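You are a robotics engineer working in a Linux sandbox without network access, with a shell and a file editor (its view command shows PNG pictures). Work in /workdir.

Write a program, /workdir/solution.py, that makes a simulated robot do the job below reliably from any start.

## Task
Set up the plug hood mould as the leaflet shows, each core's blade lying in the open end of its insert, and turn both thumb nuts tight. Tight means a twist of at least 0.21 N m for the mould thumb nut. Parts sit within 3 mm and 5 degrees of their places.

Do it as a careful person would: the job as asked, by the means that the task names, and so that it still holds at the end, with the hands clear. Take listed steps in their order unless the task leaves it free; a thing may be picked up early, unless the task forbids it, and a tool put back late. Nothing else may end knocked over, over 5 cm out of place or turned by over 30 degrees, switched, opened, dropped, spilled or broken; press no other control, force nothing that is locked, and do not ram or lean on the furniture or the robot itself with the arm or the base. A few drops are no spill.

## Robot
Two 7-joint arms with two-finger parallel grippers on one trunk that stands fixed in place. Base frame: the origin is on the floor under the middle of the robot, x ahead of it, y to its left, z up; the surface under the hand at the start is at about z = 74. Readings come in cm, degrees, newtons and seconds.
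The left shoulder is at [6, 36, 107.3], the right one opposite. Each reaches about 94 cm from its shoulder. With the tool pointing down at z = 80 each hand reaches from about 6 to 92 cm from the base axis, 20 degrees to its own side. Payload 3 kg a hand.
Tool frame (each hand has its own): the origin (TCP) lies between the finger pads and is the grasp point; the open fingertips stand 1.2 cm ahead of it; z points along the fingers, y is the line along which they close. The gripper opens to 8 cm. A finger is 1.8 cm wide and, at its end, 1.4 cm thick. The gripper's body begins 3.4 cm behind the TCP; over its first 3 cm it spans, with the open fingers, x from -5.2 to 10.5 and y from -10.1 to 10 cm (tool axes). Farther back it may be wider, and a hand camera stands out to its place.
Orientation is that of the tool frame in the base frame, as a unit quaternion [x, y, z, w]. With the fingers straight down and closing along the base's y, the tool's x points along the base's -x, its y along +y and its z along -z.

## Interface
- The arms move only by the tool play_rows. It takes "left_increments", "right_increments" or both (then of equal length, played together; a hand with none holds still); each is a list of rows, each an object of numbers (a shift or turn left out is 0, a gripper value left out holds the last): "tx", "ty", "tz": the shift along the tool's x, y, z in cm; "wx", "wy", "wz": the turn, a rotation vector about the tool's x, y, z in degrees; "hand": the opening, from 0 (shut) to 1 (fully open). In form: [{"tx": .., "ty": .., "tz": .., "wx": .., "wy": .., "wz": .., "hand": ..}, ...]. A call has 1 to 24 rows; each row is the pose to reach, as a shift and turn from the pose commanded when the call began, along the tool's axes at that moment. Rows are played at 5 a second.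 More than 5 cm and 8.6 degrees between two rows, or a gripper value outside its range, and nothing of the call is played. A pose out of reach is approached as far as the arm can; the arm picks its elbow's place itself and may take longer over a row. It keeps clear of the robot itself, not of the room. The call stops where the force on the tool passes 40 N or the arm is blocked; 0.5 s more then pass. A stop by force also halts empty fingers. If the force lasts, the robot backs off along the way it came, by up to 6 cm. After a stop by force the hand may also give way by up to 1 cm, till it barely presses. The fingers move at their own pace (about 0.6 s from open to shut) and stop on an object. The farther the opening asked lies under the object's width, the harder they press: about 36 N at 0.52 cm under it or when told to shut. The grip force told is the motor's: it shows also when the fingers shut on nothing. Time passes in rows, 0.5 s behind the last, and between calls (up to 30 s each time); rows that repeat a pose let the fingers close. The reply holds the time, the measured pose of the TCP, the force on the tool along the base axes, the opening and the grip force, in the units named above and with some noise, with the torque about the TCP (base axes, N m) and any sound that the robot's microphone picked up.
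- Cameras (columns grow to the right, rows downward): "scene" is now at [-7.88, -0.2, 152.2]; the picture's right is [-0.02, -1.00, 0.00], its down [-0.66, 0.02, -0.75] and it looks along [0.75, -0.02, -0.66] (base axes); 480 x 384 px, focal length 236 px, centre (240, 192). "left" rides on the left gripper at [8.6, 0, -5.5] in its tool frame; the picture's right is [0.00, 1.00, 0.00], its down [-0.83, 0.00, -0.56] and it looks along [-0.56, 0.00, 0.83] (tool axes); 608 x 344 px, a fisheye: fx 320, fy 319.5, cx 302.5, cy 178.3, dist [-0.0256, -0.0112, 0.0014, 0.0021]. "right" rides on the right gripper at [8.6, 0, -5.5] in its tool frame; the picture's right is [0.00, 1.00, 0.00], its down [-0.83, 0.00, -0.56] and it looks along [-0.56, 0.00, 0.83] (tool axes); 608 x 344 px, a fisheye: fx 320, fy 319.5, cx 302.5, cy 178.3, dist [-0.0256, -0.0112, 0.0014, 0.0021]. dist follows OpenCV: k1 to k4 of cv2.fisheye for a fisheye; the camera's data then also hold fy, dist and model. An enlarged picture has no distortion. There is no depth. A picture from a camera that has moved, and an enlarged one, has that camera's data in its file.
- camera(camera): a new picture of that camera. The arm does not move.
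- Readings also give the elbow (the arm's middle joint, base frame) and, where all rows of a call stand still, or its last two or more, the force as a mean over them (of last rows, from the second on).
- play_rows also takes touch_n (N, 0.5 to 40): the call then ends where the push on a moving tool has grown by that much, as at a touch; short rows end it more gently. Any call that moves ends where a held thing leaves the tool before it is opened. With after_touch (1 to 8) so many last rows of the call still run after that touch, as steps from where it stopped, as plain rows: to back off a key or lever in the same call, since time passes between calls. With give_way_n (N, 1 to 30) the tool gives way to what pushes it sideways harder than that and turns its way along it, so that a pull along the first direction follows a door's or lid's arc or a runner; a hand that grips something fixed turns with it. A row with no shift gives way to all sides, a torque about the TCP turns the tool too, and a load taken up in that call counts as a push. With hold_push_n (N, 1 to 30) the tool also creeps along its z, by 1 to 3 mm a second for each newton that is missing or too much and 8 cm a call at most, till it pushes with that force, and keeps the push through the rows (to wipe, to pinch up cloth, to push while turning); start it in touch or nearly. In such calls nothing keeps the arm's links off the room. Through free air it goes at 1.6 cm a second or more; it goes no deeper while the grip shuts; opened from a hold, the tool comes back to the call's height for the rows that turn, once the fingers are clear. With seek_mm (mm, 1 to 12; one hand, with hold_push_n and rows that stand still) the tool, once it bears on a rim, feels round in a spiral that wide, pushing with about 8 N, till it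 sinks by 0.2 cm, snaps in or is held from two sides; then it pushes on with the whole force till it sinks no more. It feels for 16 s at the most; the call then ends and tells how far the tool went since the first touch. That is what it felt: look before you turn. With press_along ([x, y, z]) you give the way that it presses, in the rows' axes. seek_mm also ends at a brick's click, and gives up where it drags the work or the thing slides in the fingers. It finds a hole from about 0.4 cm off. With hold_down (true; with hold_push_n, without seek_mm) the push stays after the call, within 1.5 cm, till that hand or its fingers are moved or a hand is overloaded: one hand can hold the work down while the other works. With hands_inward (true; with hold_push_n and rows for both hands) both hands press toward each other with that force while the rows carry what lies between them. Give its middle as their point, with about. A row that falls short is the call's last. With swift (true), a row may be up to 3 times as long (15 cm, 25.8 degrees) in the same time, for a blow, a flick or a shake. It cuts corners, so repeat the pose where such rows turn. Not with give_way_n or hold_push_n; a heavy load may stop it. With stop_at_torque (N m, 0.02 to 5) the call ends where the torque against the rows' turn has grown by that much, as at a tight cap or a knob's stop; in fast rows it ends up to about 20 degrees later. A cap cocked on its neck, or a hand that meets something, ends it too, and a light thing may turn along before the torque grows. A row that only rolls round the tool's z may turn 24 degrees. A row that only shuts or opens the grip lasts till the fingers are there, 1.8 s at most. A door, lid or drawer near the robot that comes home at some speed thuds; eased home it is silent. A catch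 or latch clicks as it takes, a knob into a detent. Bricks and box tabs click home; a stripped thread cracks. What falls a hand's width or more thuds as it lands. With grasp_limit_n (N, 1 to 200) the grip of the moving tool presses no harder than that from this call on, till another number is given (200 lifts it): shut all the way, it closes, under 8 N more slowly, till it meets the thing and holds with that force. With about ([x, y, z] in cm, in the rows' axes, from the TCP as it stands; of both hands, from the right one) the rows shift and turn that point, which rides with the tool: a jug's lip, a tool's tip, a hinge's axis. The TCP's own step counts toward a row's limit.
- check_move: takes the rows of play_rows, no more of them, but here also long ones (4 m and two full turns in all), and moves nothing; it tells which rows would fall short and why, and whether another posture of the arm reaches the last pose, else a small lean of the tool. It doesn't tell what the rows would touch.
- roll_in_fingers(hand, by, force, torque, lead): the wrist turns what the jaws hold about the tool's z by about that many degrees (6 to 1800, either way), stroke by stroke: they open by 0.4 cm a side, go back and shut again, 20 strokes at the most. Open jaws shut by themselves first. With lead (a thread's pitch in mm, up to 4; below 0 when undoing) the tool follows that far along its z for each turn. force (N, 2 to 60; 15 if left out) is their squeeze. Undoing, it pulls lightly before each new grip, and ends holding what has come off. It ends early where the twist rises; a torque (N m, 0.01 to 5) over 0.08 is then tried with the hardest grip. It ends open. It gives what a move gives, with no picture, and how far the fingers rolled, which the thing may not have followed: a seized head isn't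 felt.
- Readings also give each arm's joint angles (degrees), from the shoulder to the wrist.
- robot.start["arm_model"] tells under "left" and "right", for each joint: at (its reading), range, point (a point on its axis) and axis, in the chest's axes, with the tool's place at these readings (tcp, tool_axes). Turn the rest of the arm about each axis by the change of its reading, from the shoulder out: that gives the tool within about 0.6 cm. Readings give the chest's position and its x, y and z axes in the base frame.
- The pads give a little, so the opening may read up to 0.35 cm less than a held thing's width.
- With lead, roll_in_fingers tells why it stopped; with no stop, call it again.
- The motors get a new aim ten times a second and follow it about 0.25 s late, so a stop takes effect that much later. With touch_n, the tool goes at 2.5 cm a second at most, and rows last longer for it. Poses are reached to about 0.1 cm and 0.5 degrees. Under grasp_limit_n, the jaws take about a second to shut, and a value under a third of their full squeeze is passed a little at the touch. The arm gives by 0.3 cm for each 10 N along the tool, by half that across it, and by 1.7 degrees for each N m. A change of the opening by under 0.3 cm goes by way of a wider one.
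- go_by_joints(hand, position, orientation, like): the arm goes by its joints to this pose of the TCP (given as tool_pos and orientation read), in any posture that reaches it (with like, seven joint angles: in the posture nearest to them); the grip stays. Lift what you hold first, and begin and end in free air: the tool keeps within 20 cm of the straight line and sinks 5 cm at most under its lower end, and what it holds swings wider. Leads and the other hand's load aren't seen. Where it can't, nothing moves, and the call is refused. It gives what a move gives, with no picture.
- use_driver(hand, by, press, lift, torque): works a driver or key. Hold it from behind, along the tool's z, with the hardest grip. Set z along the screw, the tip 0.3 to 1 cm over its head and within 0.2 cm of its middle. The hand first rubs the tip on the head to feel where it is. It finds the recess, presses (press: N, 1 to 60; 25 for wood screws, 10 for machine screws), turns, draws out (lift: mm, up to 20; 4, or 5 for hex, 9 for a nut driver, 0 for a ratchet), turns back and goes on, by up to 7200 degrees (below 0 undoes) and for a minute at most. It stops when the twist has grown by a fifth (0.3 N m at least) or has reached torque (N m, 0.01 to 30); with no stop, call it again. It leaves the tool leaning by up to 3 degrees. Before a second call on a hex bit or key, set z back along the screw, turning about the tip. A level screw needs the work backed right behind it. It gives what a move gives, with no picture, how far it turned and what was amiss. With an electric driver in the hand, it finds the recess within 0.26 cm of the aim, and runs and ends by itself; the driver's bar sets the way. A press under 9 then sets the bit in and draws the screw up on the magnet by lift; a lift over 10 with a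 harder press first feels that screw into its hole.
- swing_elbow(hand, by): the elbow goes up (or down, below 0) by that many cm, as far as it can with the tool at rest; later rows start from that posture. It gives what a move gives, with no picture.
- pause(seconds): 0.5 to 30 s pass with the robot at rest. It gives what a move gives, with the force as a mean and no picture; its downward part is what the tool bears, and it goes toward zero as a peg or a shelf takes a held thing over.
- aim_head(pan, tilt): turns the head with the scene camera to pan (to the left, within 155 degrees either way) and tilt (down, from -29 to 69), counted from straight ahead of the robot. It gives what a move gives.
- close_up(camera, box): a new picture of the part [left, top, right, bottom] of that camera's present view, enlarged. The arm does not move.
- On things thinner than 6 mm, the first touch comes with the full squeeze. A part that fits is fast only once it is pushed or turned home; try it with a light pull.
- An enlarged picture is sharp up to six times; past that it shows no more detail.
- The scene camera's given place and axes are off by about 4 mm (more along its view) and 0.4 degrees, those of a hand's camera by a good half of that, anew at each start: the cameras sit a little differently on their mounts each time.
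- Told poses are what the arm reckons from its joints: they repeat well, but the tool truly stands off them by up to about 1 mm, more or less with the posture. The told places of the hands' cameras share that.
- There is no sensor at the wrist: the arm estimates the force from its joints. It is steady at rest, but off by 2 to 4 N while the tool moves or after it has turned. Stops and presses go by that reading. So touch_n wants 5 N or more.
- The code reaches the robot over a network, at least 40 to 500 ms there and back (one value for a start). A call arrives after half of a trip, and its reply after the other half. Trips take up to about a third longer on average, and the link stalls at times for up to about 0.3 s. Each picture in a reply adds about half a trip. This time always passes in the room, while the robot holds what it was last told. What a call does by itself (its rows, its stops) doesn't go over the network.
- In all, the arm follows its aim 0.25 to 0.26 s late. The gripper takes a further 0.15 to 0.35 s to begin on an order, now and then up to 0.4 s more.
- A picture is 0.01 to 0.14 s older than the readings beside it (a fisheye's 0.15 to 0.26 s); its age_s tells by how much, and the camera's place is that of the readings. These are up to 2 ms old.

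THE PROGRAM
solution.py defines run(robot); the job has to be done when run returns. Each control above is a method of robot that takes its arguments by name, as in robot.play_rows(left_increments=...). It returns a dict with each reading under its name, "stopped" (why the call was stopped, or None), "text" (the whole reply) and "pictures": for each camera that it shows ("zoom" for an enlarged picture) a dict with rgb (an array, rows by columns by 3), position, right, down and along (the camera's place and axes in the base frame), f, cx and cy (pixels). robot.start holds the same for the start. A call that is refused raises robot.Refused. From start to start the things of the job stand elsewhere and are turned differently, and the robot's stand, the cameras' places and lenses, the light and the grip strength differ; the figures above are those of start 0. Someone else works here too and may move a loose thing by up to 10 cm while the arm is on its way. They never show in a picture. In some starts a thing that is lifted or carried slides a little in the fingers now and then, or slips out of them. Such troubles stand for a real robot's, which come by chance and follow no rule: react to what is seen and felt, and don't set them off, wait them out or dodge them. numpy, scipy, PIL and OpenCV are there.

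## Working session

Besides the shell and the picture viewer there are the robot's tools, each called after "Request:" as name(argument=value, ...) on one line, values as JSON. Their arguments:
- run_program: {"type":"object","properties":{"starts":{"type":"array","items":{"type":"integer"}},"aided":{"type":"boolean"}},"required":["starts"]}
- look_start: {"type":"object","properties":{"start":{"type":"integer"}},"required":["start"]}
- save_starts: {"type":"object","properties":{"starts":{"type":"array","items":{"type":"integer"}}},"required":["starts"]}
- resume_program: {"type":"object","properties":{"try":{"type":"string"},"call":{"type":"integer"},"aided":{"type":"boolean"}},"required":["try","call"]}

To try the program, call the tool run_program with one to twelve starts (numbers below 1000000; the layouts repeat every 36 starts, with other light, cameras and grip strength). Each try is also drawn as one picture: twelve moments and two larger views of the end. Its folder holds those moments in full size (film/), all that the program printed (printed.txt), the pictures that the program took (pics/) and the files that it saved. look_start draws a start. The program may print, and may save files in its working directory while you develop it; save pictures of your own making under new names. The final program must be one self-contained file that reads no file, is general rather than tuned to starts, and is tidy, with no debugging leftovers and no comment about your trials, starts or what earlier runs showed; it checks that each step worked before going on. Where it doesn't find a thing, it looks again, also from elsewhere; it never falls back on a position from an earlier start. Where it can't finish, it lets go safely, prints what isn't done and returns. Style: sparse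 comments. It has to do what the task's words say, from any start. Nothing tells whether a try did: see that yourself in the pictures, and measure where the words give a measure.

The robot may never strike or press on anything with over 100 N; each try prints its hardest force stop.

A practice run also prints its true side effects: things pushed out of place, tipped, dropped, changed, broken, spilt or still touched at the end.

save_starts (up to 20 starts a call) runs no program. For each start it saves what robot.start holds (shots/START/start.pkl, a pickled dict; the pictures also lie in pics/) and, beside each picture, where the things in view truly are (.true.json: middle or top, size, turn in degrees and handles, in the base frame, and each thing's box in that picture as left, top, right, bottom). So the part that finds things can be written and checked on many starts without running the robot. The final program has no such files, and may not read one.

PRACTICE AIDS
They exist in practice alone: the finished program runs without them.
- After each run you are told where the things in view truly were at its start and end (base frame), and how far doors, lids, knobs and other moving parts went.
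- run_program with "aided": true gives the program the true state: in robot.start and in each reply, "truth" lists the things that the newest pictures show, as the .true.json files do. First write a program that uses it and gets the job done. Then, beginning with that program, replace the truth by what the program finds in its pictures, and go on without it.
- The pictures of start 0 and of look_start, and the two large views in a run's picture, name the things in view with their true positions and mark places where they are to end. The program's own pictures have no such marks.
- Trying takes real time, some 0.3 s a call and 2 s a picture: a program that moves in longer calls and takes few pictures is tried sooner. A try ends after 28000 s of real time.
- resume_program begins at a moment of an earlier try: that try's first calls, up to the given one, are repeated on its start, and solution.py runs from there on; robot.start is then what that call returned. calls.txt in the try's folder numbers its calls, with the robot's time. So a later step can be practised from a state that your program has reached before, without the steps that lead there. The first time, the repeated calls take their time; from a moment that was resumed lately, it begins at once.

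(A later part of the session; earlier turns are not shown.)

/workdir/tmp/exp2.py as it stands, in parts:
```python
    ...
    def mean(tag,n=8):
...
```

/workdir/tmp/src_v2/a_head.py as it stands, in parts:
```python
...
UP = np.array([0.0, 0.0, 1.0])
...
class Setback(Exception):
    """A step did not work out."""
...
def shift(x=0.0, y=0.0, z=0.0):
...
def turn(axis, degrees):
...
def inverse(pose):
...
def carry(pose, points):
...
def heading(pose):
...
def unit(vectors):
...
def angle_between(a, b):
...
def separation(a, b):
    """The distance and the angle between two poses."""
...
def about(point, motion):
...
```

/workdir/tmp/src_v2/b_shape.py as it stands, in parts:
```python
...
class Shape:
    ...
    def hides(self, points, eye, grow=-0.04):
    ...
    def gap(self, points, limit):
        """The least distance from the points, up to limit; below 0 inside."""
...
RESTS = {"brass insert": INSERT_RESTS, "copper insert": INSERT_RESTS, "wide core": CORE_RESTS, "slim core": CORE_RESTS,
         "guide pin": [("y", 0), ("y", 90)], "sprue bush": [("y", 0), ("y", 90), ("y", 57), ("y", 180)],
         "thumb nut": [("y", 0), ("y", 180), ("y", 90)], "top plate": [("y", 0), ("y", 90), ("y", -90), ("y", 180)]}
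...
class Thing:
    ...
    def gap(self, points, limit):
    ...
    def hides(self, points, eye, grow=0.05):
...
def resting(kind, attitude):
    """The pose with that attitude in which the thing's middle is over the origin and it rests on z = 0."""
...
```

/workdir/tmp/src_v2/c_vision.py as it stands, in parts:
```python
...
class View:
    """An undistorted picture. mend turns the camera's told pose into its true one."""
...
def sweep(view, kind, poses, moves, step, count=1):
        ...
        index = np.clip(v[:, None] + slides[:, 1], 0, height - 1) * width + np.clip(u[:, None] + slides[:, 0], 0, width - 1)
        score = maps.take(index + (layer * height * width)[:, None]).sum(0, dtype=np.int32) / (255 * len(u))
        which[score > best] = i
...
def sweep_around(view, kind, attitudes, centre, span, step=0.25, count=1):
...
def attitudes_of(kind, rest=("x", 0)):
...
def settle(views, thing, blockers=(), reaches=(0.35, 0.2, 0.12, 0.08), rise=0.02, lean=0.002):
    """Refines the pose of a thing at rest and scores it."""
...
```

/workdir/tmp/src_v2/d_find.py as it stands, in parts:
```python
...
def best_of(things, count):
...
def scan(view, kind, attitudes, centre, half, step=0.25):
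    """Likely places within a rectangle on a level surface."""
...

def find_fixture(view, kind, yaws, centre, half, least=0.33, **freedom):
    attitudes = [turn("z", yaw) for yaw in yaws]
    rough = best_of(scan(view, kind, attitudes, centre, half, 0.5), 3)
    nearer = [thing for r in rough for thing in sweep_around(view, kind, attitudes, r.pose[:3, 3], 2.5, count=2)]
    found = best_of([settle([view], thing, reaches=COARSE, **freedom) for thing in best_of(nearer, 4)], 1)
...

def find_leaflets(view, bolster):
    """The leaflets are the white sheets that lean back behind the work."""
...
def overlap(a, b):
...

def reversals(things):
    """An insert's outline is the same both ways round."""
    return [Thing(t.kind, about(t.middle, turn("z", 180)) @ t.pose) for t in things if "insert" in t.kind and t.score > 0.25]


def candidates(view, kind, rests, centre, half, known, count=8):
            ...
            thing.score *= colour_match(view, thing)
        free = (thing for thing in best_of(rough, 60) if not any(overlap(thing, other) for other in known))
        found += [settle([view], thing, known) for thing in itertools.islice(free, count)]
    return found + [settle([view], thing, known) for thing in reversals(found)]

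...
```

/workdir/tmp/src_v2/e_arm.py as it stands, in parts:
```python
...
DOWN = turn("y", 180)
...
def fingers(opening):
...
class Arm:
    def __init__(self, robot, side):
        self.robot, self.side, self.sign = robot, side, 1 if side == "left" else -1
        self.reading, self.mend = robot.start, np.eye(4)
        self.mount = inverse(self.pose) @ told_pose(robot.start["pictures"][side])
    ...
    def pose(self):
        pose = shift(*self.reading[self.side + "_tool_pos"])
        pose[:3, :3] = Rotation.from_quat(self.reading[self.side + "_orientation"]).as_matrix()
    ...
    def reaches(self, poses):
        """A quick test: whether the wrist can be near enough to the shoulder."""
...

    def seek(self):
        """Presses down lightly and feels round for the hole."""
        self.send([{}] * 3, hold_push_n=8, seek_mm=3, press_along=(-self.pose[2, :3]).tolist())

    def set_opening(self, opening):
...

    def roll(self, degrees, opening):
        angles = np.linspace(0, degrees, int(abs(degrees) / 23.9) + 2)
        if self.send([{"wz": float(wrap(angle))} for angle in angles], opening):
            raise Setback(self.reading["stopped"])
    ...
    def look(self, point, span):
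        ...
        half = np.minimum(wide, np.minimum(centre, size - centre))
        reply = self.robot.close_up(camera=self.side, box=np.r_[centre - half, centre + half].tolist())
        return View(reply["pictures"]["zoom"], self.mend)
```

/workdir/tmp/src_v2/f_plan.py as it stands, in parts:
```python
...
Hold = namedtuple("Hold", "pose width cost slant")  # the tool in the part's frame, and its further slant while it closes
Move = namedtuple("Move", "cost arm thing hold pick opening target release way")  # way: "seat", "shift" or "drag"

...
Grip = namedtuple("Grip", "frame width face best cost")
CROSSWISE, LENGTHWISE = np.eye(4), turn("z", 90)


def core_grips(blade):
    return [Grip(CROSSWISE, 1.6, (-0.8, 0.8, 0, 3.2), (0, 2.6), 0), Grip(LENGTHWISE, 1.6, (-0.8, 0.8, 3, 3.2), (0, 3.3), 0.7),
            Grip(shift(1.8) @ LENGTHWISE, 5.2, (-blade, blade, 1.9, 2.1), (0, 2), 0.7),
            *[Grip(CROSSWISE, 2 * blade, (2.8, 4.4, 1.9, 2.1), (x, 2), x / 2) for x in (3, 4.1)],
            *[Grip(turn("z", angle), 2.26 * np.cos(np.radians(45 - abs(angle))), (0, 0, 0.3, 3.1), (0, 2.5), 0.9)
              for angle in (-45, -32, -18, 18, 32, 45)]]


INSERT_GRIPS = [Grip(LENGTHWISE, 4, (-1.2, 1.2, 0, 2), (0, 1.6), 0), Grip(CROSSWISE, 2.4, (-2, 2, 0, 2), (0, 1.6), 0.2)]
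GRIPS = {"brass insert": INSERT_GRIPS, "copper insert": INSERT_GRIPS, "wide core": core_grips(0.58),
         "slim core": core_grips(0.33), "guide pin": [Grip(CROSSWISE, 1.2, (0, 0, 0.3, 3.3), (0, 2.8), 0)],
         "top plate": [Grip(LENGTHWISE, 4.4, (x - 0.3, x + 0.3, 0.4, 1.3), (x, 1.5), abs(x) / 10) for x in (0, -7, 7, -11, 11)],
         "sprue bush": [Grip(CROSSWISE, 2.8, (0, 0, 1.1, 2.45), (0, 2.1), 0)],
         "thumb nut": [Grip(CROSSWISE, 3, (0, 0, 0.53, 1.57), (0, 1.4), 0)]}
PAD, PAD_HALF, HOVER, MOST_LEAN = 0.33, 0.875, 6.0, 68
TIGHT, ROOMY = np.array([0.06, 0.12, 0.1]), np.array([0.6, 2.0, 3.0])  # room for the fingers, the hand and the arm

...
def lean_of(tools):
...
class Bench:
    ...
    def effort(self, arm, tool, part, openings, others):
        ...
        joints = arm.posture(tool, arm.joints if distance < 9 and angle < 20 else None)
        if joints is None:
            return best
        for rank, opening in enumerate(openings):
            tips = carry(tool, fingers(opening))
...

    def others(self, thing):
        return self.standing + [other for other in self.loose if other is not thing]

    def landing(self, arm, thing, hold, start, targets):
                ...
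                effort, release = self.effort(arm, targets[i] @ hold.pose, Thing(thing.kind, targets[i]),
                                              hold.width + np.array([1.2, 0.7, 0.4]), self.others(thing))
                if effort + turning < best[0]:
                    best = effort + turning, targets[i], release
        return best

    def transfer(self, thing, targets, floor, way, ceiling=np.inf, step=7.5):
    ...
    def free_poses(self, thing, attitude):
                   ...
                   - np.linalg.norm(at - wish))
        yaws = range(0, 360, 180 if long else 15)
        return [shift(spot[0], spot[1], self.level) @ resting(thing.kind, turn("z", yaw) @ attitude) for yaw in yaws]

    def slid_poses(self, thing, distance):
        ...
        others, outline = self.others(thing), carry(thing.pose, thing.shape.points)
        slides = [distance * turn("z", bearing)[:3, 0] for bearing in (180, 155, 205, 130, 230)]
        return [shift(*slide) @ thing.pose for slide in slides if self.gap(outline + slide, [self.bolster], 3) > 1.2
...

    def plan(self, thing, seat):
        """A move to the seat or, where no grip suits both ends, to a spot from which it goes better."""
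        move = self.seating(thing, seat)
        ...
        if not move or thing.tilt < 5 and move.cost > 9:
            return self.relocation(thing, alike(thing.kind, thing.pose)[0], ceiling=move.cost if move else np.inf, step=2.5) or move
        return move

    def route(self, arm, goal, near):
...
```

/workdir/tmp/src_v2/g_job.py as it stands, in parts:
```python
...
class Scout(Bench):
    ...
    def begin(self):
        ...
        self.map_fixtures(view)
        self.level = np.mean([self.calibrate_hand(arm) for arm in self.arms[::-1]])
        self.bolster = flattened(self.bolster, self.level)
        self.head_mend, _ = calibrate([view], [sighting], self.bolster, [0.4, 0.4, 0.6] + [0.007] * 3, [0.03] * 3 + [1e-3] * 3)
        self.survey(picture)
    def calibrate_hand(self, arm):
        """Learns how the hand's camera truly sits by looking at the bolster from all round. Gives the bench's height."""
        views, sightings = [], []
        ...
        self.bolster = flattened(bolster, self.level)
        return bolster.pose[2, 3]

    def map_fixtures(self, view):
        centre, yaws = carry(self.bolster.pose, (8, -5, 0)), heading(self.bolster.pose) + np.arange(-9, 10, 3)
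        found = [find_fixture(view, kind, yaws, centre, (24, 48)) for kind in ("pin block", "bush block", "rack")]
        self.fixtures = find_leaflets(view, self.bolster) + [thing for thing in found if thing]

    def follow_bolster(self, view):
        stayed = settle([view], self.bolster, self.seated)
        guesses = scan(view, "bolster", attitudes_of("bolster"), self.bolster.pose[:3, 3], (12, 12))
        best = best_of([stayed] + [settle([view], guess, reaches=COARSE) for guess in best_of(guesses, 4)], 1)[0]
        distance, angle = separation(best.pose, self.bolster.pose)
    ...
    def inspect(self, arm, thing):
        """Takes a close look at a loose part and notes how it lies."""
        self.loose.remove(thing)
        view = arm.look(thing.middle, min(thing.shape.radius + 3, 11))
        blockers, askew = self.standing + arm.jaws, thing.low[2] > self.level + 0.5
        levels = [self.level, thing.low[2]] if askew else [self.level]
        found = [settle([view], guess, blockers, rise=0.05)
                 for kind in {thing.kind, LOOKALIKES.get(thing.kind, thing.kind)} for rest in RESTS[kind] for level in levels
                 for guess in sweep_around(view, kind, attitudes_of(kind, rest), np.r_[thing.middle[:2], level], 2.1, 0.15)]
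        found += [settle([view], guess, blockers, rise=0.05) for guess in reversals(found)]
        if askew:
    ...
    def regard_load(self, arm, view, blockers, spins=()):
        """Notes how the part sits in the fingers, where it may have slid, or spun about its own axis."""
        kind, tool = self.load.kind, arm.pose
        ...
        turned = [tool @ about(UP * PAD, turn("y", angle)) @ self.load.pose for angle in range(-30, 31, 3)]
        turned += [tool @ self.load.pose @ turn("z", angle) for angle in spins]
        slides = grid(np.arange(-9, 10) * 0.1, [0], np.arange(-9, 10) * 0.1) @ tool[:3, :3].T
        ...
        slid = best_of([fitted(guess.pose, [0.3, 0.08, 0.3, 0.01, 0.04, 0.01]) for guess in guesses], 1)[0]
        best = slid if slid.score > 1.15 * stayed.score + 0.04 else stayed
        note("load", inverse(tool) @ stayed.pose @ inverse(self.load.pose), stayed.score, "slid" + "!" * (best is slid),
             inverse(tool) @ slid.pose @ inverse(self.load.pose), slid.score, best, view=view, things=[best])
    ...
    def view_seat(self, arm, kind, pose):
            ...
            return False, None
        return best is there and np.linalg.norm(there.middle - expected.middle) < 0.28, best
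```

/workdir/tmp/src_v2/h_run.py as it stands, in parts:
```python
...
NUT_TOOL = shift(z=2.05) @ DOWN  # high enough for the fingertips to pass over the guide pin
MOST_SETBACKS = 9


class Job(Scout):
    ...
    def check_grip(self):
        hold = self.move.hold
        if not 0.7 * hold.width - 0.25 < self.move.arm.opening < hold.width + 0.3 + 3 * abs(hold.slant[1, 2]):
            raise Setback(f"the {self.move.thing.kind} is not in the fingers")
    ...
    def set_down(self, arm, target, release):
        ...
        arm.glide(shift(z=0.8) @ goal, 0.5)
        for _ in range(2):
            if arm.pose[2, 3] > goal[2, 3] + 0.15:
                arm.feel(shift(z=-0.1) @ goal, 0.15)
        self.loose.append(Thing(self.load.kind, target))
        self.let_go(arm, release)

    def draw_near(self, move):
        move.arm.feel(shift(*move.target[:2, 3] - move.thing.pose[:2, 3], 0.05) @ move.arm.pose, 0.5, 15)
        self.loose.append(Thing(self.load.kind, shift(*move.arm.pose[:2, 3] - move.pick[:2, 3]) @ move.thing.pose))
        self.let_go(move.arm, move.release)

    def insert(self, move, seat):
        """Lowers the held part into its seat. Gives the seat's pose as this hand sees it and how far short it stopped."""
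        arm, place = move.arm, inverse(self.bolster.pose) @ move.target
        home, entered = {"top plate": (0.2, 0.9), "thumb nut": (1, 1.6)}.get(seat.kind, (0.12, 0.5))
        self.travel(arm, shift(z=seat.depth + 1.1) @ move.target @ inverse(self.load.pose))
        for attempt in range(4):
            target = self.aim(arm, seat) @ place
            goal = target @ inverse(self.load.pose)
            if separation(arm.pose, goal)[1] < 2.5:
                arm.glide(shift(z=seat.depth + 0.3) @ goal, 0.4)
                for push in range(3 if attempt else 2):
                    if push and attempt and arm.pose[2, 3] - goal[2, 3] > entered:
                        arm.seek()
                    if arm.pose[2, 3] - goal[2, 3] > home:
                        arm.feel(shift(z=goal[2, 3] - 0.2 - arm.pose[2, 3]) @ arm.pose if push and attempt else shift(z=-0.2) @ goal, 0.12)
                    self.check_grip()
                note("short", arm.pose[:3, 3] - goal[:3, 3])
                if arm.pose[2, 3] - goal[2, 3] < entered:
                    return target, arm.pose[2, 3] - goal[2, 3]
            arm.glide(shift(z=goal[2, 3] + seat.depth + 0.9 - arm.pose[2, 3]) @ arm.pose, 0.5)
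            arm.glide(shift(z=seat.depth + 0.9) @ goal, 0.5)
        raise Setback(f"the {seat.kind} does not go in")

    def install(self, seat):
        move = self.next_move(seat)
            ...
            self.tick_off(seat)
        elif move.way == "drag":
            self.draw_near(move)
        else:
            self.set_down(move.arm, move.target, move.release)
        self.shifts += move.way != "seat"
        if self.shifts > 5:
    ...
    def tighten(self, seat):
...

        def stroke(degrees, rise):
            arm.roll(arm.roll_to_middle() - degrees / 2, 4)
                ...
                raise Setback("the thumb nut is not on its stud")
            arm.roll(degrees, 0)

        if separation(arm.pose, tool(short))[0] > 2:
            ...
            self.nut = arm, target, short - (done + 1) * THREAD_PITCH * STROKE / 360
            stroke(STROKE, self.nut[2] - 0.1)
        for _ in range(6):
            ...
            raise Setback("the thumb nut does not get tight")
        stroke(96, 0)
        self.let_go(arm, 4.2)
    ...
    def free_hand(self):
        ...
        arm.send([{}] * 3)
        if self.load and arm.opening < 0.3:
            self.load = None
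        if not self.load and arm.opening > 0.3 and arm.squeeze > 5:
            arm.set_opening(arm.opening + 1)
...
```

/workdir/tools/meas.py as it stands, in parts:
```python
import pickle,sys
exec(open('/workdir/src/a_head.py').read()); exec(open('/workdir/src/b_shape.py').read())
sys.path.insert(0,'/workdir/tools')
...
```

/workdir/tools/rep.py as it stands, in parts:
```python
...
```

```bash
cd /workdir && cat > tmp/e1.py <<'P'
exec(open('/workdir/tools/rep.py').read())
rep('b_shape.py','''"guide pin": [("y", 0), ("y", 90)], "sprue bush": [("y", 0), ("y", 90), ("y", 57), ("y", 180)],''',
 '''"guide pin": [("y", 0), ("y", 90), ("y", 180)], "sprue bush": [("y", 0), ("y", 90), ("y", 57), ("y", 180)],''')
rep('c_vision.py','/ (255 * len(u))','/ (255 * max(len(u), 1))')
rep('d_find.py','''def find_fixture(view, kind, yaws, centre, half, least=0.33, **freedom):
    attitudes = [turn("z", yaw) for yaw in yaws]
    rough = best_of(scan(view, kind, attitudes, centre, half, 0.5), 3)
''','''def find_fixture(view, kind, yaws, centre, half, known=(), least=0.33, **freedom):
    attitudes = [turn("z", yaw) for yaw in yaws]
    rough = clear_of(known, best_of(scan(view, kind, attitudes, centre, half, 0.5), 30), 3)
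''','''def reversals(things):
    """An insert's outline is the same both ways round."""
    return [Thing(t.kind, about(t.middle, turn("z", 180)) @ t.pose) for t in things if "insert" in t.kind and t.score > 0.25]
''','''def clear_of(known, things, count=None):
    return list(itertools.islice((thing for thing in things if not any(overlap(thing, other) for other in known)), count))


def reversals(things):
    """An insert or a lying pin has much the same outline both ways round."""
    return [Thing(t.kind, about(t.middle, turn("z", 180)) @ t.pose) for t in things
            if t.score > 0.25 and ("insert" in t.kind or t.kind == "guide pin" and 45 < t.tilt < 135)]
''','''        free = (thing for thing in best_of(rough, 60) if not any(overlap(thing, other) for other in known))
        found += [settle([view], thing, known) for thing in itertools.islice(free, count)]
''','''        found += [settle([view], thing, known) for thing in clear_of(known, best_of(rough, 60), count)]
''')
rep('e_arm.py','self.reading, self.mend = robot.start, np.eye(4)',
 'self.reading, self.mend, self.offset = robot.start, np.eye(4), np.zeros(3)',
 'pose = shift(*self.reading[self.side + "_tool_pos"])','pose = shift(*self.reading[self.side + "_tool_pos"] + self.offset)',
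 '''        reply = self.robot.close_up(camera=self.side, box=np.r_[centre - half, centre + half].tolist())
        return View(reply["pictures"]["zoom"], self.mend)
''','''        picture = self.robot.close_up(camera=self.side, box=np.r_[centre - half, centre + half].tolist())["pictures"]["zoom"]
        return View(dict(picture, position=picture["position"] + self.offset), self.mend)
''','''    def seek(self):
        """Presses down lightly and feels round for the hole."""
        self.send([{}] * 3, hold_push_n=8, seek_mm=3, press_along=(-self.pose[2, :3]).tolist())
''','''    def lower(self, goal, within):
        """Feels its way straight down onto the goal. Gives how far short it stops."""
        for _ in range(2):
            short = self.pose[2, 3] - goal[2, 3]
            if short > within:
                self.play([shift(z=z) @ goal for z in np.arange(short - 0.04, -0.26, -0.12)], touch_n=7)
        return self.pose[2, 3] - goal[2, 3]
''','''    def roll(self, degrees, opening):
        angles = np.linspace(0, degrees, int(abs(degrees) / 23.9) + 2)
''','''    def roll(self, degrees, opening, stride=23.9):
        angles = np.linspace(0, degrees, int(abs(degrees) / stride) + 2)
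''')
rep('f_plan.py','''# way: "seat", "shift" or "drag"''','''# way: seat, shift, drag or rake''',
'''        if joints is None:
            return best
        for rank''','''        if joints is None or arm.posture(shift(z=HOVER) @ tool, joints) is None:
            return best
        for rank''',
'''                                              hold.width + np.array([1.2, 0.7, 0.4]), self.others(thing))
                if effort + turning < best[0]:
''','''                                              hold.width + np.array([1.2, 0.7, 0.4]), self.others(thing))
                if effort + turning < best[0]:
                    effort += 2 * self.screened(arm, targets[i] @ hold.pose, Thing(thing.kind, targets[i]))
                if effort + turning < best[0]:
''','''    def others(self, thing):
''','''    def screened(self, arm, tool, part):
        """Whether something stands between the hand's camera and the part."""
        eye, top = carry(tool @ arm.mount, (0, 0, 0)) + 3 * UP, np.array([[*part.middle[:2], part.high[2] - 0.3]])
        return any(other.gap(top, 1) > 0.65 and other.hides(top, eye, 0.6)[0] for other in self.standing)

    def others(self, thing):
''','''        yaws = range(0, 360, 180 if long else 15)
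        return [shift(spot[0], spot[1], self.level) @ resting(thing.kind, turn("z", yaw) @ attitude) for yaw in yaws]
''','''        poses = [resting(thing.kind, turn("z", yaw) @ attitude) for yaw in range(0, 360, 180 if long else 15)]
        least = min(pose[0, 2] for pose in poses)  # a lying part is stood up most easily with its top toward the robot
        return [shift(spot[0], spot[1], self.level) @ pose for pose in poses if pose[0, 2] < least + 1.1]
''','''for bearing in (180, 155, 205, 130, 230)]''','''for bearing in (180, 155, 205, 130, 230, 105, 255)]''',
'''    def plan(self, thing, seat):
''','''    def rake(self, thing):
        """A move in which one finger of the open hand draws the part out toward the open."""
        moves, others, bulk = [], self.others(thing), carry(thing.pose, thing.shape.skin.mean(0))
        for target, side, askew, pitch in itertools.product(self.slid_poses(thing, 7) + self.slid_poses(thing, 3.5),
                                                            (1, -1), (0, -12, 12), range(-45, 46, 15)):
            slide = target[:3, 3] - thing.pose[:3, 3]
            pick = turn("z", np.degrees(np.arctan2(slide[1], slide[0])) + 90 * side + askew) @ DOWN @ turn("y", pitch)
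            pick[:3, 3] = bulk - carry(pick, (0, 4 * side, PAD))
            pick[2, 3] += self.level + 0.3 - carry(pick, fingers(8))[:, 2].min()
            tips = carry(pick, fingers(8))
            back = next(way for way in np.outer(np.arange(4, -1, -0.15), -unit(slide)) if thing.gap(tips + way, 1) < 0.55
                        and thing.gap((tips + way)[(tips - bulk) @ unit(slide) < 4], 1) < 0.55)
            if thing.gap((tips + back)[tips[:, 2] < self.level + 1], 1) > 0.7:
                continue  # pushed so high up, it would tip over
            path = [shift(*back + t * slide) @ pick for t in (0, 0.35, 0.7, 1.05)]
            for arm in (arm for arm in self.arms if arm.reaches(path[0])):
                cost = max(self.effort(arm, tool, Thing(thing.kind, tool @ inverse(path[0]) @ thing.pose), [8], others)[0] for tool in path)
                cost += 6 + abs(pitch) / 45 + abs(askew) / 30 + 0.35 * slide @ unit(thing.middle - carry(self.bolster.pose, (-18, 0, 0)))
                moves.append(Move(cost, arm, thing, Hold(inverse(thing.pose) @ path[0], 8, 0, np.eye(4)), path[0], 8, target, 8, "rake"))
        return min((move for move in moves if move.cost < np.inf), key=lambda move: move.cost, default=None)

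    def plan(self, thing, seat):
''')
rep('g_job.py','''        self.level = np.mean([self.calibrate_hand(arm) for arm in self.arms[::-1]])
        self.bolster = flattened(self.bolster, self.level)
''','''        places = {arm: self.calibrate_hand(arm) for arm in self.arms[::-1]}
        middle = np.mean(list(places.values()), axis=0)
        for arm, place in places.items():
            arm.offset = arm.offset + middle - place
        self.level, self.bolster = middle[2], Thing("bolster", shift(*middle) @ turn("z", heading(self.bolster.pose)))
''','''from all round. Gives the bench's height."""''','''from all round. Gives where that is."""''',
'        return bolster.pose[2, 3]\n','        return bolster.pose[:3, 3]\n',
'''        centre, yaws = carry(self.bolster.pose, (8, -5, 0)), heading(self.bolster.pose) + np.arange(-9, 10, 3)
        found = [find_fixture(view, kind, yaws, centre, (24, 48)) for kind in ("pin block", "bush block", "rack")]
        self.fixtures = find_leaflets(view, self.bolster) + [thing for thing in found if thing]
''','''        self.fixtures = find_leaflets(view, self.bolster)
        for kind, most, least in (("rack", 18, 0.33), ("pin block", 90, 0.42), ("bush block", 45, 0.45)):
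            found = find_fixture(view, kind, heading(self.bolster.pose) + np.arange(-most, most + 1, 3),
                                 carry(self.bolster.pose, (8, -5, 0)), (24, 48), self.standing, least)
            self.fixtures += [found] if found else []
''','''        view = arm.look(thing.middle, min(thing.shape.radius + 3, 11))
        blockers, askew = self.standing + arm.jaws, thing.low[2] > self.level + 0.5
        levels = [self.level, thing.low[2]] if askew else [self.level]
        found = [settle([view], guess, blockers, rise=0.05)
                 for kind in {thing.kind, LOOKALIKES.get(thing.kind, thing.kind)} for rest in RESTS[kind] for level in levels
                 for guess in sweep_around(view, kind, attitudes_of(kind, rest), np.r_[thing.middle[:2], level], 2.1, 0.15)]
''','''        view = arm.look(thing.middle, min(thing.shape.radius + 3.5, 11))
        blockers, askew = self.standing + arm.jaws, thing.low[2] > self.level + 0.5
        spots = [np.r_[thing.middle[:2], level] for level in (self.level, thing.low[2])[:1 + askew]]
        found = [settle([view], guess, blockers, rise=0.05)
                 for kind in {thing.kind, LOOKALIKES.get(thing.kind, thing.kind)} for rest in RESTS[kind] for spot in spots
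                 for guess in clear_of(self.fixtures, sweep_around(view, kind, attitudes_of(kind, rest), spot, 3, 0.15, 4), 2)]
''','''        best = slid if slid.score > 1.15 * stayed.score + 0.04 else stayed
''','''        doubt = angle_between(slid.pose[:3, 2], stayed.pose[:3, 2]) / 250
        best = slid if slid.score - doubt > max(1.15 * stayed.score + 0.04, 0.48) else stayed
''','''        return best is there and np.linalg.norm(there.middle - expected.middle) < 0.28, best
''','''        return best is there and np.linalg.norm(there.middle - expected.middle) < min(0.27, there.score - 0.33), best
''')
span('h_run.py','    def insert(self, move, seat):','    def install(self','''    def insert(self, move, seat):
        """Lowers the held part into its seat. Gives the seat's pose as this hand sees it and how far short it stopped."""
        arm, place = move.arm, inverse(self.bolster.pose) @ move.target
        home, entered = {"top plate": (0.2, 0.6), "thumb nut": (1, 1.6)}.get(seat.kind, (0.12, 0.4))
        self.travel(arm, shift(z=seat.depth + 1.1) @ move.target @ inverse(self.load.pose))
        for taps in (1, 1, 7, len(TAPS)):
            target = self.aim(arm, seat) @ place
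            goal = target @ inverse(self.load.pose)
            distance, angle = separation(goal, move.target @ move.hold.pose)
            if (distance > 0.4 or angle > 3) and not self.effort(arm, goal, Thing(seat.kind, target), [move.release], self.others(None))[1]:
                raise Setback(f"the {seat.kind} has slid in the fingers")
            for tap in TAPS[:taps] if separation(arm.pose, goal)[1] < 2.5 else ():
                arm.glide(shift(*tap, seat.depth + 0.3) @ goal, 0.4)
                short = arm.lower(shift(*tap) @ goal, home)
                self.check_grip()
                note("short", arm.pose[:3, 3] - goal[:3, 3], tap)
                if short < entered:
                    return shift(*tap) @ target, short
                arm.glide(shift(z=seat.depth + 0.4 - short) @ arm.pose, 0.4)
            arm.glide(shift(z=seat.depth + 0.9) @ goal, 0.5)
        raise Setback(f"the {seat.kind} does not go in")

''')
rep('h_run.py','MOST_SETBACKS = 9\n','''TAPS = [radius * turn("z", angle)[:2, 0] for radius, step in ((0, 360), (0.13, 60), (0.25, 30)) for angle in range(0, 360, step)]
MOST_SETBACKS = 9
''','''        self.loose.remove(thing)
        arm.set_opening(0)
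''','''        self.loose.remove(thing)
        if move.way == "rake":
            return
        arm.set_opening(0)
''','''        self.loose.append(Thing(self.load.kind, shift(*move.arm.pose[:2, 3] - move.pick[:2, 3]) @ move.thing.pose))
''','''        slide = move.arm.pose[:2, 3] - move.pick[:2, 3]
        self.loose.append(Thing(move.thing.kind, shift(*slide) @ move.thing.pose))
        if move.way == "rake":
            move.arm.glide(shift(*-0.4 * unit(slide)) @ move.arm.pose)
''','''        elif move.way == "drag":
            self.draw_near(move)
        else:
            self.set_down(move.arm, move.target, move.release)
''','''        elif move.way == "shift":
            self.set_down(move.arm, move.target, move.release)
        else:
            self.draw_near(move)
''','''        for _ in range(2):
            if arm.pose[2, 3] > goal[2, 3] + 0.15:
                arm.feel(shift(z=-0.1) @ goal, 0.15)
        self.loose.append(Thing(self.load.kind, target))
''','''        arm.lower(shift(z=0.1) @ goal, 0.05)
        self.loose.append(Thing(self.load.kind, target))
        self.inspected.append(self.loose[-1])
''','''        def stroke(degrees, rise):''','''        def stroke(degrees, rise, stride):''','''            arm.roll(degrees, 0)
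''','''            arm.roll(degrees, 0, stride)
''','stroke(STROKE, self.nut[2] - 0.1)','stroke(STROKE, self.nut[2] - 0.1, 20)','stroke(96, 0)','stroke(70, 0, 10)')
P
python3 tmp/e1.py && cat > tmp/v3.py <<'P'
exec(open('tools/lib.py').read())
for s in eval(sys.argv[1]):
    j=true_job(s)
    for t in j.loose:
        if t.middle[0]<80 or t.kind=='top plate': continue
        seat=next(x for x in SEATS if x.kind==t.kind); t0=time.time()
        m=j.seating(t,seat)
        if not m or m.cost>3: m=j.relocation(t,np.eye(4),ceiling=m.cost if m else np.inf) or m
        t1=time.time()
        if not m or m.cost>6 or m.hold.cost>1.9:
            r=j.rake(t); print(s,_fmt(t).split(' s0')[0],_fmt(m),'%.0fs'%(t1-t0),'\n      RAKE',r and (round(r.cost,1),'y%.0f l%.0f'%(heading(r.pick@DOWN),lean_of(r.pick)),r.target[:2,3]-t.pose[:2,3]),'%.0fs'%(time.time()-t1),flush=True)
P
export OMP_NUM_THREADS=1; (python3 tmp/v3.py "range(0,36,2)" > tmp/o0 2>&1 & python3 tmp/v3.py "range(1,36,2)" > tmp/o1 2>&1; wait); cat tmp/o0 tmp/o1
```

```text
16 thumb nut[87.1  -1.8  74.78] h-22 t0 Move(right c8.64 w3.0 hc1.7 open5.2/4.2 pick y-165 l38 end y-60 l38 SHIFT sl0 at[0.1 0.  2.2]) 0s 
      RAKE None 0s
28 thumb nut[88.    3.9  74.78] h11 t0 Move(left c7.52 w3.0 hc0.2 open5.2/4.2 pick y165 l38 end y30 l38 SHIFT sl0 at[0.  0.  1.6]) 0s 
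      RAKE None 0s
3 thumb nut[88.9  11.1  74.78] h-16 t0 Move(left c6.22 w3.0 hc0.1 open5.2/4.2 pick y165 l30 end y75 l30 SHIFT sl0 at[0.  0.  1.5]) 0s 
      RAKE (np.float64(7.0), 'y165 l30', array([-0.91, -3.38])) 0s
7 slim core[ 86.6 -31.2  75.6] h155 t0 Move(right c6.09 w0.7 hc2.0 open2.9/1.9 pick y-25 l0 end y-30 l0 SHIFT sl0 at[4.1 0.  2. ]) 2s 
      RAKE None 1s
13 wide core[ 88.3 -37.   75.6] h149 t0 Move(right c8.69 w2.2 hc2.6 open4.4/3.4 pick y1 l24 end y-163 l23 SHIFT sl8 at[0.  0.  2.9]) 2s 
      RAKE (np.float64(10.3), 'y28 l15', array([-4.5 ,  5.36])) 1s
25 thumb nut[ 86.7  -27.1   74.78] h122 t0 Move(right c7.64 w3.0 hc3.0 open5.2/4.2 pick y90 l11 end y90 l9 SHIFT sl8 at[-0.3  0.   1.8]) 1s 
      RAKE (np.float64(6.3), 'y3 l15', array([-1.81,  6.76])) 1s
35 wide core[ 93.5 -33.5  75.6] h-175 t0 Move(right c22.51 w1.2 hc6.7 open3.4/2.4 pick y-175 l41 end y180 l33 SHIFT sl-29 at[3.8 0.  2.6]) 2s 
      RAKE None 1s
```

```bash
cd /workdir && cat > tmp/v4.py <<'P'
exec(open('tools/lib.py').read())
def show(j,t):
    t1=time.time(); r=j.rake(t); print(_fmt(t).split(' s0')[0],'RAKE',r and (round(r.cost,1),'y%.0f l%.0f'%(heading(r.pick@DOWN),lean_of(r.pick)),r.target[:2,3]-t.pose[:2,3], j.room(r.pick,fingers(8),r.arm.links(r.arm.posture(r.pick)),j.others(t))),'%.0fs'%(time.time()-t1),flush=True)
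    if r:
        i=j.loose.index(t); j.loose[i]=u=Thing(t.kind,r.target); seat=next(x for x in SEATS if x.kind==t.kind)
        print('   then',_fmt(j.seating(u,seat) or j.relocation(u,np.eye(4)) or j.relocation(u,u.pose))); j.loose[i]=t
for run,call,at,d in (('018_start13',115,(87.8,-36.9),(.55,0,0)),('018_start13',133,(89,-36),(.55,0,0)),('018_start35',60,(93,-33),(.5,0,0))):
    j=restore(run,call); i=int(np.argmin([np.linalg.norm(t.middle[:2]-at) for t in j.loose])); t=j.loose[i]=Thing(j.loose[i].kind,shift(*d)@j.loose[i].pose)
    print([(f.kind,f.pose[:2,3]) for f in j.fixtures],j.bolster.pose[:3,3]); show(j,t)
P
python3 tmp/v4.py; grep -h "plan.*core.*SHIFT\|plan.*nut.*SHIFT" runs/018_start{35,16,28}/trace.txt | cut -c1-230
```

```text
[('leaflet', array([ 85.65, -10.12])), ('leaflet', array([ 87.68, -69.63])), ('pin block', array([78.04,  8.73])), ('bush block', array([ 77.21, -30.63])), ('rack', array([ 69.61, -46.53]))] [ 62.95 -10.94  73.97]
wide core[ 88.33 -36.9   75.57] h150 t0 RAKE None 1s
[('leaflet', array([ 85.65, -10.13])), ('leaflet', array([ 87.68, -69.63])), ('pin block', array([78.04,  8.73])), ('bush block', array([ 77.21, -30.63])), ('rack', array([ 69.61, -46.53]))] [ 62.95 -10.94  73.97]
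wide core[ 89.61 -36.25  74.77] h167 t90 RAKE None 1s
[('leaflet', array([90.66, -3.05])), ('leaflet', array([ 92.79, -64.85])), ('pin block', array([83.01, 13.55])), ('bush block', array([ 82.23, -25.8 ])), ('rack', array([ 74.65, -41.7 ]))] [67.98 -6.07 74.  ]
wide core[ 93.49 -33.61  75.6 ] h-175 t0 RAKE None 1s
#96 plan wide core[ 92.99 -33.61  75.6 ] h-175 t0 s0.67 e10.6 {-0.51 -0.11 0.00 h-0 T0} wide core@-5.4 -> Move(right c20.92 w1.2 hc5.4 open3.4/2.4 pick y-175 l35 end y155 l30 SHIFT sl-23 at[3.7 0.  2.4]) (15.2s) 
#113 plan wide core[ 92.99 -33.61  75.6 ] h-175 t0 s0.67 e10.6 {-0.51 -0.11 0.00 h-0 T0} wide core@5.4 -> Move(right c20.92 w1.2 hc5.4 open3.4/2.4 pick y-175 l35 end y155 l30 SHIFT sl-23 at[3.7 0.  2.4]) (15.9s) 
#121 plan wide core[ 93.49 -33.54  75.6 ] h-175 t0 s0.73 e10.2 {-0.01 -0.04 0.00 h0 T0} wide core@5.4 -> Move(right c19.58 w1.2 hc4.9 open3.4/2.4 pick y-175 l29 end y150 l24 SHIFT sl-20 at[3.7 0.  2.3]) (13.2s) 
#308 plan thumb nut[80.53 25.45 74.79] h-0 t0 s0.72 e8.4 {0.13 -0.15 -0.01 h0 T0} thumb nut@-10.8 -> Move(left c2.80 w3.0 hc0.0 open5.2/4.2 pick y-0 l0 end y0 l0 SHIFT sl0 at[0.  0.  1.4]) (0.2s) 
#124 plan slim core[ 88.52 -32.06  75.6 ] h-81 t0 s0.72 e12.4 {0.02 0.14 -0.00 h-0 T0} slim core@-1.8 -> Move(right c4.91 w2.3 hc1.1 open4.5/3.5 pick y144 l15 end y135 l15 SHIFT sl0 at[0.  0.  3.1]) (1.4s) 
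#139 plan slim core[ 88.52 -32.06  75.6 ] h-81 t0 s0.72 e12.4 {0.02 0.14 -0.00 h-0 T0} slim core@1.8 -> Move(right c4.91 w2.3 hc1.1 open4.5/3.5 pick y144 l15 end y135 l15 SHIFT sl0 at[0.  0.  3.1]) (1.4s) 
#141 plan slim core[ 88.49 -32.03  75.58] h-80 t0 s0.75 e12.3 {-0.01 0.17 -0.02 h1 T0} slim core@1.8 -> Move(right c4.81 w2.3 hc1.1 open4.5/3.5 pick y145 l15 end y135 l15 SHIFT sl0 at[0.  0.  3.1]) (1.5s) 
#248 plan thumb nut[86.92 -1.72 74.78] h0 t0 s0.68 e7.7 {-0.18 0.08 -0.02 h0 T0} thumb nut@-10.8 -> Move(right c7.51 w3.0 hc0.2 open5.2/4.2 pick y-150 l37 end y105 l38 SHIFT sl0 at[0.  0.  1.6]) (0.3s) 
#301 plan thumb nut[86.92 -1.72 74.78] h0 t0 s0.68 e7.7 {-0.18 0.08 -0.02 h0 T0} thumb nut@10.8 -> Move(right c7.27 w3.0 hc0.2 open5.2/4.2 pick y-150 l37 end y105 l38 SHIFT sl0 at[0.  0.  1.6]) (0.3s) 
#305 plan thumb nut[87.   -1.79 74.77] h0 t0 s0.77 e9.5 {-0.10 0.01 -0.03 h0 T0} thumb nut@10.8 -> Move(right c6.70 w3.0 hc0.2 open5.2/4.2 pick y-150 l38 end y105 l38 SHIFT sl0 at[0.  0.  1.6]) (0.3s) 
#225 plan thumb nut[84.86 12.48 74.79] h0 t0 s0.70 e8.0 {-0.14 -0.02 -0.01 h0 T0} thumb nut@-10.8 -> Move(left c3.93 w3.0 hc0.0 open5.2/4.2 pick y-30 l15 end y-30 l15 SHIFT sl0 at[0.  0.  1.4]) (0.3s) 
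#225 plan thumb nut[87.89  3.89 74.79] h0 t0 s0.68 e7.7 {-0.11 -0.01 -0.01 h0 T0} thumb nut@-10.8 -> Move(left c7.56 w3.0 hc0.2 open5.2/4.2 pick y165 l37 end y-105 l38 SHIFT sl0 at[0.  0.  1.6]) (0.3s) 
#230 plan thumb nut[84.94 12.49 74.76] h0 t0 s0.68 e7.5 {-0.06 -0.01 -0.04 h0 T0} thumb nut@-10.8 -> Move(left c3.59 w3.0 hc0.0 open5.2/4.2 pick y-30 l15 end y-30 l15 SHIFT sl0 at[0.  0.  1.4]) (0.3s) 
#242 plan thumb nut[87.89  3.89 74.79] h0 t0 s0.68 e7.7 {-0.11 -0.01 -0.01 h0 T0} thumb nut@-10.8 -> Move(left c7.22 w3.0 hc0.2 open5.2/4.2 pick y165 l37 end y-120 l38 SHIFT sl0 at[0.  0.  1.6]) (0.3s) 
#292 plan thumb nut[87.89  3.89 74.79] h0 t0 s0.68 e7.7 {-0.11 -0.01 -0.01 h0 T0} thumb nut@10.8 -> Move(left c7.01 w3.0 hc0.2 open5.2/4.2 pick y165 l37 end y-105 l38 SHIFT sl0 at[0.  0.  1.6]) (0.3s) 
#305 plan thumb nut[85.39 -1.66 74.79] h0 t0 s0.70 e8.1 {-0.11 0.04 -0.01 h0 T0} thumb nut@10.8 -> Move(right c6.18 w3.0 hc0.1 open5.2/4.2 pick y30 l30 end y120 l30 SHIFT sl0 at[0.  0.  1.5]) (0.5s) 
#308 plan thumb nut[85.48 -1.68 74.79] h-0 t0 s0.77 e8.6 {-0.02 0.02 -0.01 h0 T0} thumb nut@10.8 -> Move(right c5.82 w3.0 hc0.1 open5.2/4.2 pick y30 l30 end y120 l30 SHIFT sl0 at[0.  0.  1.5]) (0.4s) 
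```

```bash
cd /workdir && cat > tmp/e2.py <<'P'
exec(open('/workdir/tools/rep.py').read())
rep('f_plan.py','''CROSSWISE, LENGTHWISE = np.eye(4), turn("z", 90)''','''CROSSWISE, LENGTHWISE, ENDWISE = np.eye(4), turn("z", 90), turn("x", 90)''',
'''            *[Grip(turn("z", angle), 2.26''','''            Grip(shift(z=1.6) @ ENDWISE, 3.2, (-0.8, 0.8, -0.8, 0.8), (0, 0), 0.2),
            *[Grip(shift(z=2) @ ENDWISE, 0.48, (2.8, 4.4, -blade, blade), (x, 0), x / 3) for x in (2.6, 4.1)],
            *[Grip(turn("z", angle), 2.26''',
'''Grip(CROSSWISE, 2.4, (-2, 2, 0, 2), (0, 1.6), 0.2)]''','''Grip(CROSSWISE, 2.4, (-2, 2, 0, 2), (0, 1.6), 0.2),
                Grip(shift(z=1) @ ENDWISE, 2, (-2, 2, -1.2, 1.2), (0, 0), 0.8)]''',
'''    def rake(self, thing):
''','''    def dragged(self, move):
        """The same grip, used to draw the part out into the open without lifting it, where there is room for that."""
        thing, options = move.thing, [(np.inf, move)]
        for target in (pose for distance in (9, 6, 3.5) for pose in self.slid_poses(thing, distance)):
            slide = target[:3, 3] - thing.pose[:3, 3]
            efforts = [self.effort(move.arm, shift(*part) @ move.pick, Thing(thing.kind, shift(*part) @ thing.pose), [move.opening],
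                                   self.others(thing))[0] for part in np.linspace(slide / 6, slide, 6)]
            gain = slide @ unit(carry(self.bolster.pose, (-18, 0, 0)) - thing.middle)
            options.append((np.mean(efforts) - gain, move._replace(target=target, release=move.opening, way="drag")))
        return min(options, key=lambda option: option[0])[1]

    def rake(self, thing):
''','''            return self.relocation(thing, alike(thing.kind, thing.pose)[0], ceiling=move.cost if move else np.inf, step=2.5) or move
        return move
''','''            move = self.relocation(thing, alike(thing.kind, thing.pose)[0], ceiling=move.cost if move else np.inf, step=2.5) or move
        return self.dragged(move) if move and move.hold.cost > 2.5 and angle_between(move.target[2, :3], thing.pose[2, :3]) < 5 else move
''')
P
python3 tmp/e2.py; cat > tmp/v4.py <<'P'
exec(open('tools/lib.py').read())
def show(j,t):
    seat=next(x for x in SEATS if x.kind==t.kind); i=j.loose.index(t)
    for n in range(5):
        t1=time.time(); m=j.plan(j.loose[i],seat); print(n,_fmt(j.loose[i]).split(' s0')[0],_fmt(m),m and j.room(m.pick,fingers(m.opening),m.arm.links(m.arm.posture(m.pick)),j.others(m.thing)),'%.0fs'%(time.time()-t1),flush=True)
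        if not m or m.way=='seat': break
        j.loose[i]=Thing(t.kind,m.target)
for run,call,at,d in (('018_start13',115,(87.8,-36.9),(.55,0,0)),('018_start13',133,(89,-36),(.55,0,0)),('018_start35',60,(93,-33),(.5,0,0)))[int(sys.argv[1])::2]:
    j=restore(run,call); i=int(np.argmin([np.linalg.norm(t.middle[:2]-at) for t in j.loose])); t=j.loose[i]=Thing(j.loose[i].kind,shift(*d)@j.loose[i].pose)
    show(j,t)
P
export OMP_NUM_THREADS=1; (python3 tmp/v4.py 0 > tmp/o0 2>&1 & python3 tmp/v4.py 1 > tmp/o1 2>&1; wait); cat tmp/o0 tmp/o1
```

```text
0 wide core[ 88.33 -36.9   75.57] h150 t0 Move(right c9.20 w2.3 hc4.5 open4.5/4.5 pick y105 l16 end y105 l12 DRAG sl12 at[-0.28  0.28  3.4 ]) [0.6  1.1  1.29] 19s
1 wide core[ 82.33 -36.9   75.57] h150 t0 Move(right c5.40 w5.2 hc0.7 open7.4/6.4 pick y60 l15 end y75 l15 SHIFT sl0 at[1.8 0.  2. ]) [0.44 0.6  3.  ] 3s
2 wide core[ 44.91 -16.82  75.57] h165 t0 Move(right c0.62 w1.6 hc0.0 open3.8/2.8 pick y-15 l0 end y180 l0 SEAT sl0 at[0.  0.  2.6]) [0.6 2.  3. ] 0s
0 wide core[ 93.49 -33.61  75.6 ] h-175 t0 None None 14s
0 wide core[ 89.61 -36.25  74.77] h167 t90 Move(right c13.62 w0.5 hc4.6 open2.7/2.7 pick y167 l38 end y167 l38 DRAG sl3 at[4.  1.4 2. ]) [0.48 0.46 1.81] 9s
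1 wide core[ 84.17 -33.71  74.77] h167 t90 Move(right c4.86 w0.5 hc1.0 open2.7/1.7 pick y-13 l0 end y2 l0 SHIFT sl0 at[2.8 0.4 2. ]) [0.6  0.63 3.  ] 7s
2 wide core[ 44.91 -16.82  74.77] h-178 t90 Move(left c16.39 w1.6 hc2.5 open3.8/2.8 pick y-88 l22 end y-135 l68 SHIFT sl0 at[0.  1.  3.9]) [0.49 0.28 3.  ] 1s
3 wide core[ 42.92 -14.8   75.57] h135 t0 Move(left c0.70 w1.6 hc0.0 open3.8/2.8 pick y-45 l0 end y180 l0 SEAT sl0 at[0.  0.  2.6]) [0.6 2.  3. ] 0s
```

```bash
cd /workdir && cat > tmp/e3.py <<'P'
exec(open('/workdir/tools/rep.py').read())
span('f_plan.py','def core_grips(blade):','INSERT_GRIPS =','''def core_grips(blade):
    grips = [Grip(CROSSWISE, 1.6, (-0.8, 0.8, 0, 3.2), (0, 2.6), 0), Grip(LENGTHWISE, 1.6, (-0.8, 0.8, 3, 3.2), (0, 3.3), 0.7),
             Grip(shift(1.8) @ LENGTHWISE, 5.2, (-blade, blade, 1.9, 2.1), (0, 2), 0.7),
             Grip(shift(z=1.6) @ ENDWISE, 3.2, (-0.8, 0.8, -0.8, 0.8), (0, 0), 0.2)]
    for x in (3, 4.1):
        grips.append(Grip(CROSSWISE, 2 * blade, (2.8, 4.4, 1.9, 2.1), (x, 2), x / 2))
        grips.append(Grip(shift(z=2) @ ENDWISE, 0.48, (2.8, 4.4, -blade, blade), (x, 0), x / 3))
    for angle in (-45, -32, -18, 18, 32, 45):  # askew, on the post or on the blade
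        a = np.radians(abs(angle))
        grips.append(Grip(turn("z", angle), 1.6 * (np.cos(a) + np.sin(a)), (0, 0, 0.3, 3.1), (0, 2.5), 1.6))
        grips.append(Grip(shift(3.4) @ turn("z", 0.8 * angle), 2 * blade / np.cos(0.8 * a) + 2 * np.tan(0.8 * a),
                          (0, 0, 1.9, 2.1), (0, 2), POOR_HOLD))
    return grips


''')
rep('f_plan.py','''turn("z", 90), turn("x", 90)
''','''turn("z", 90), turn("x", 90)
POOR_HOLD = 2.6  # from this cost on, a part is rather drawn along the bench than lifted
''','move.hold.cost > 2.5 and','move.hold.cost >= POOR_HOLD and')
rep('g_job.py','''turned += [tool @ self.load.pose @ turn("z", angle) for angle in spins]''','''turned += [about(carry(tool, UP * PAD), turn("z", angle)) @ tool @ self.load.pose for angle in spins]''',
 'where it may have slid, or spun about its own axis.','where it may have slid, or spun as they closed.')
rep('h_run.py','if not 0.7 * hold.width - 0.25 < self.move.arm.opening','if not EMPTY < self.move.arm.opening',
 'arm.opening < 0.3:','arm.opening < EMPTY:','arm.opening > 0.3 and','arm.opening > EMPTY and','MOST_SETBACKS = 9\n','EMPTY, MOST_SETBACKS = 0.15, 9\n')
P
python3 tmp/e3.py; export OMP_NUM_THREADS=1; (python3 tmp/v4.py 0 > tmp/o0 2>&1 & python3 tmp/v4.py 1 > tmp/o1 2>&1; wait); cat tmp/o0 tmp/o1; cat runs/018*/trace.txt | grep -oE " w 0\.[0-9]+ " | sort | uniq -c
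```

```text
0 wide core[ 88.33 -36.9   75.57] h150 t0 Move(right c7.43 w2.9 hc2.6 open4.3/4.3 pick y-174 l8 end y-174 l8 DRAG sl0 at[3.4 0.  2. ]) [0.53 0.66 1.75] 3s
1 wide core[ 85.15 -35.42  75.57] h150 t0 Move(right c5.91 w2.2 hc2.6 open4.4/3.4 pick y175 l0 end y176 l0 SHIFT sl0 at[3.4 0.  2. ]) [0.6  1.11 3.  ] 3s
2 wide core[ 44.91 -16.82  75.57] h150 t0 Move(right c0.65 w1.6 hc0.0 open3.8/2.8 pick y-30 l0 end y180 l0 SEAT sl0 at[0.  0.  2.6]) [0.6 2.  3. ] 0s
0 wide core[ 93.49 -33.61  75.6 ] h-175 t0 None None 21s
0 wide core[ 89.61 -36.25  74.77] h167 t90 Move(right c13.62 w0.5 hc4.6 open2.7/2.7 pick y167 l38 end y167 l38 DRAG sl3 at[4.  1.4 2. ]) [0.48 0.46 1.81] 10s
1 wide core[ 84.17 -33.71  74.77] h167 t90 Move(right c4.79 w0.5 hc1.2 open2.7/1.7 pick y-13 l0 end y2 l0 SHIFT sl0 at[3.  0.4 2. ]) [0.6 0.8 3. ] 8s
2 wide core[ 44.91 -16.82  74.77] h-178 t90 Move(left c16.39 w1.6 hc2.5 open3.8/2.8 pick y-88 l22 end y-135 l68 SHIFT sl0 at[0.  1.  3.9]) [0.49 0.28 3.  ] 1s
3 wide core[ 42.92 -14.8   75.57] h135 t0 Move(left c0.70 w1.6 hc0.0 open3.8/2.8 pick y-45 l0 end y180 l0 SEAT sl0 at[0.  0.  2.6]) [0.6 2.  3. ] 0s
     32  w 0.0 
```

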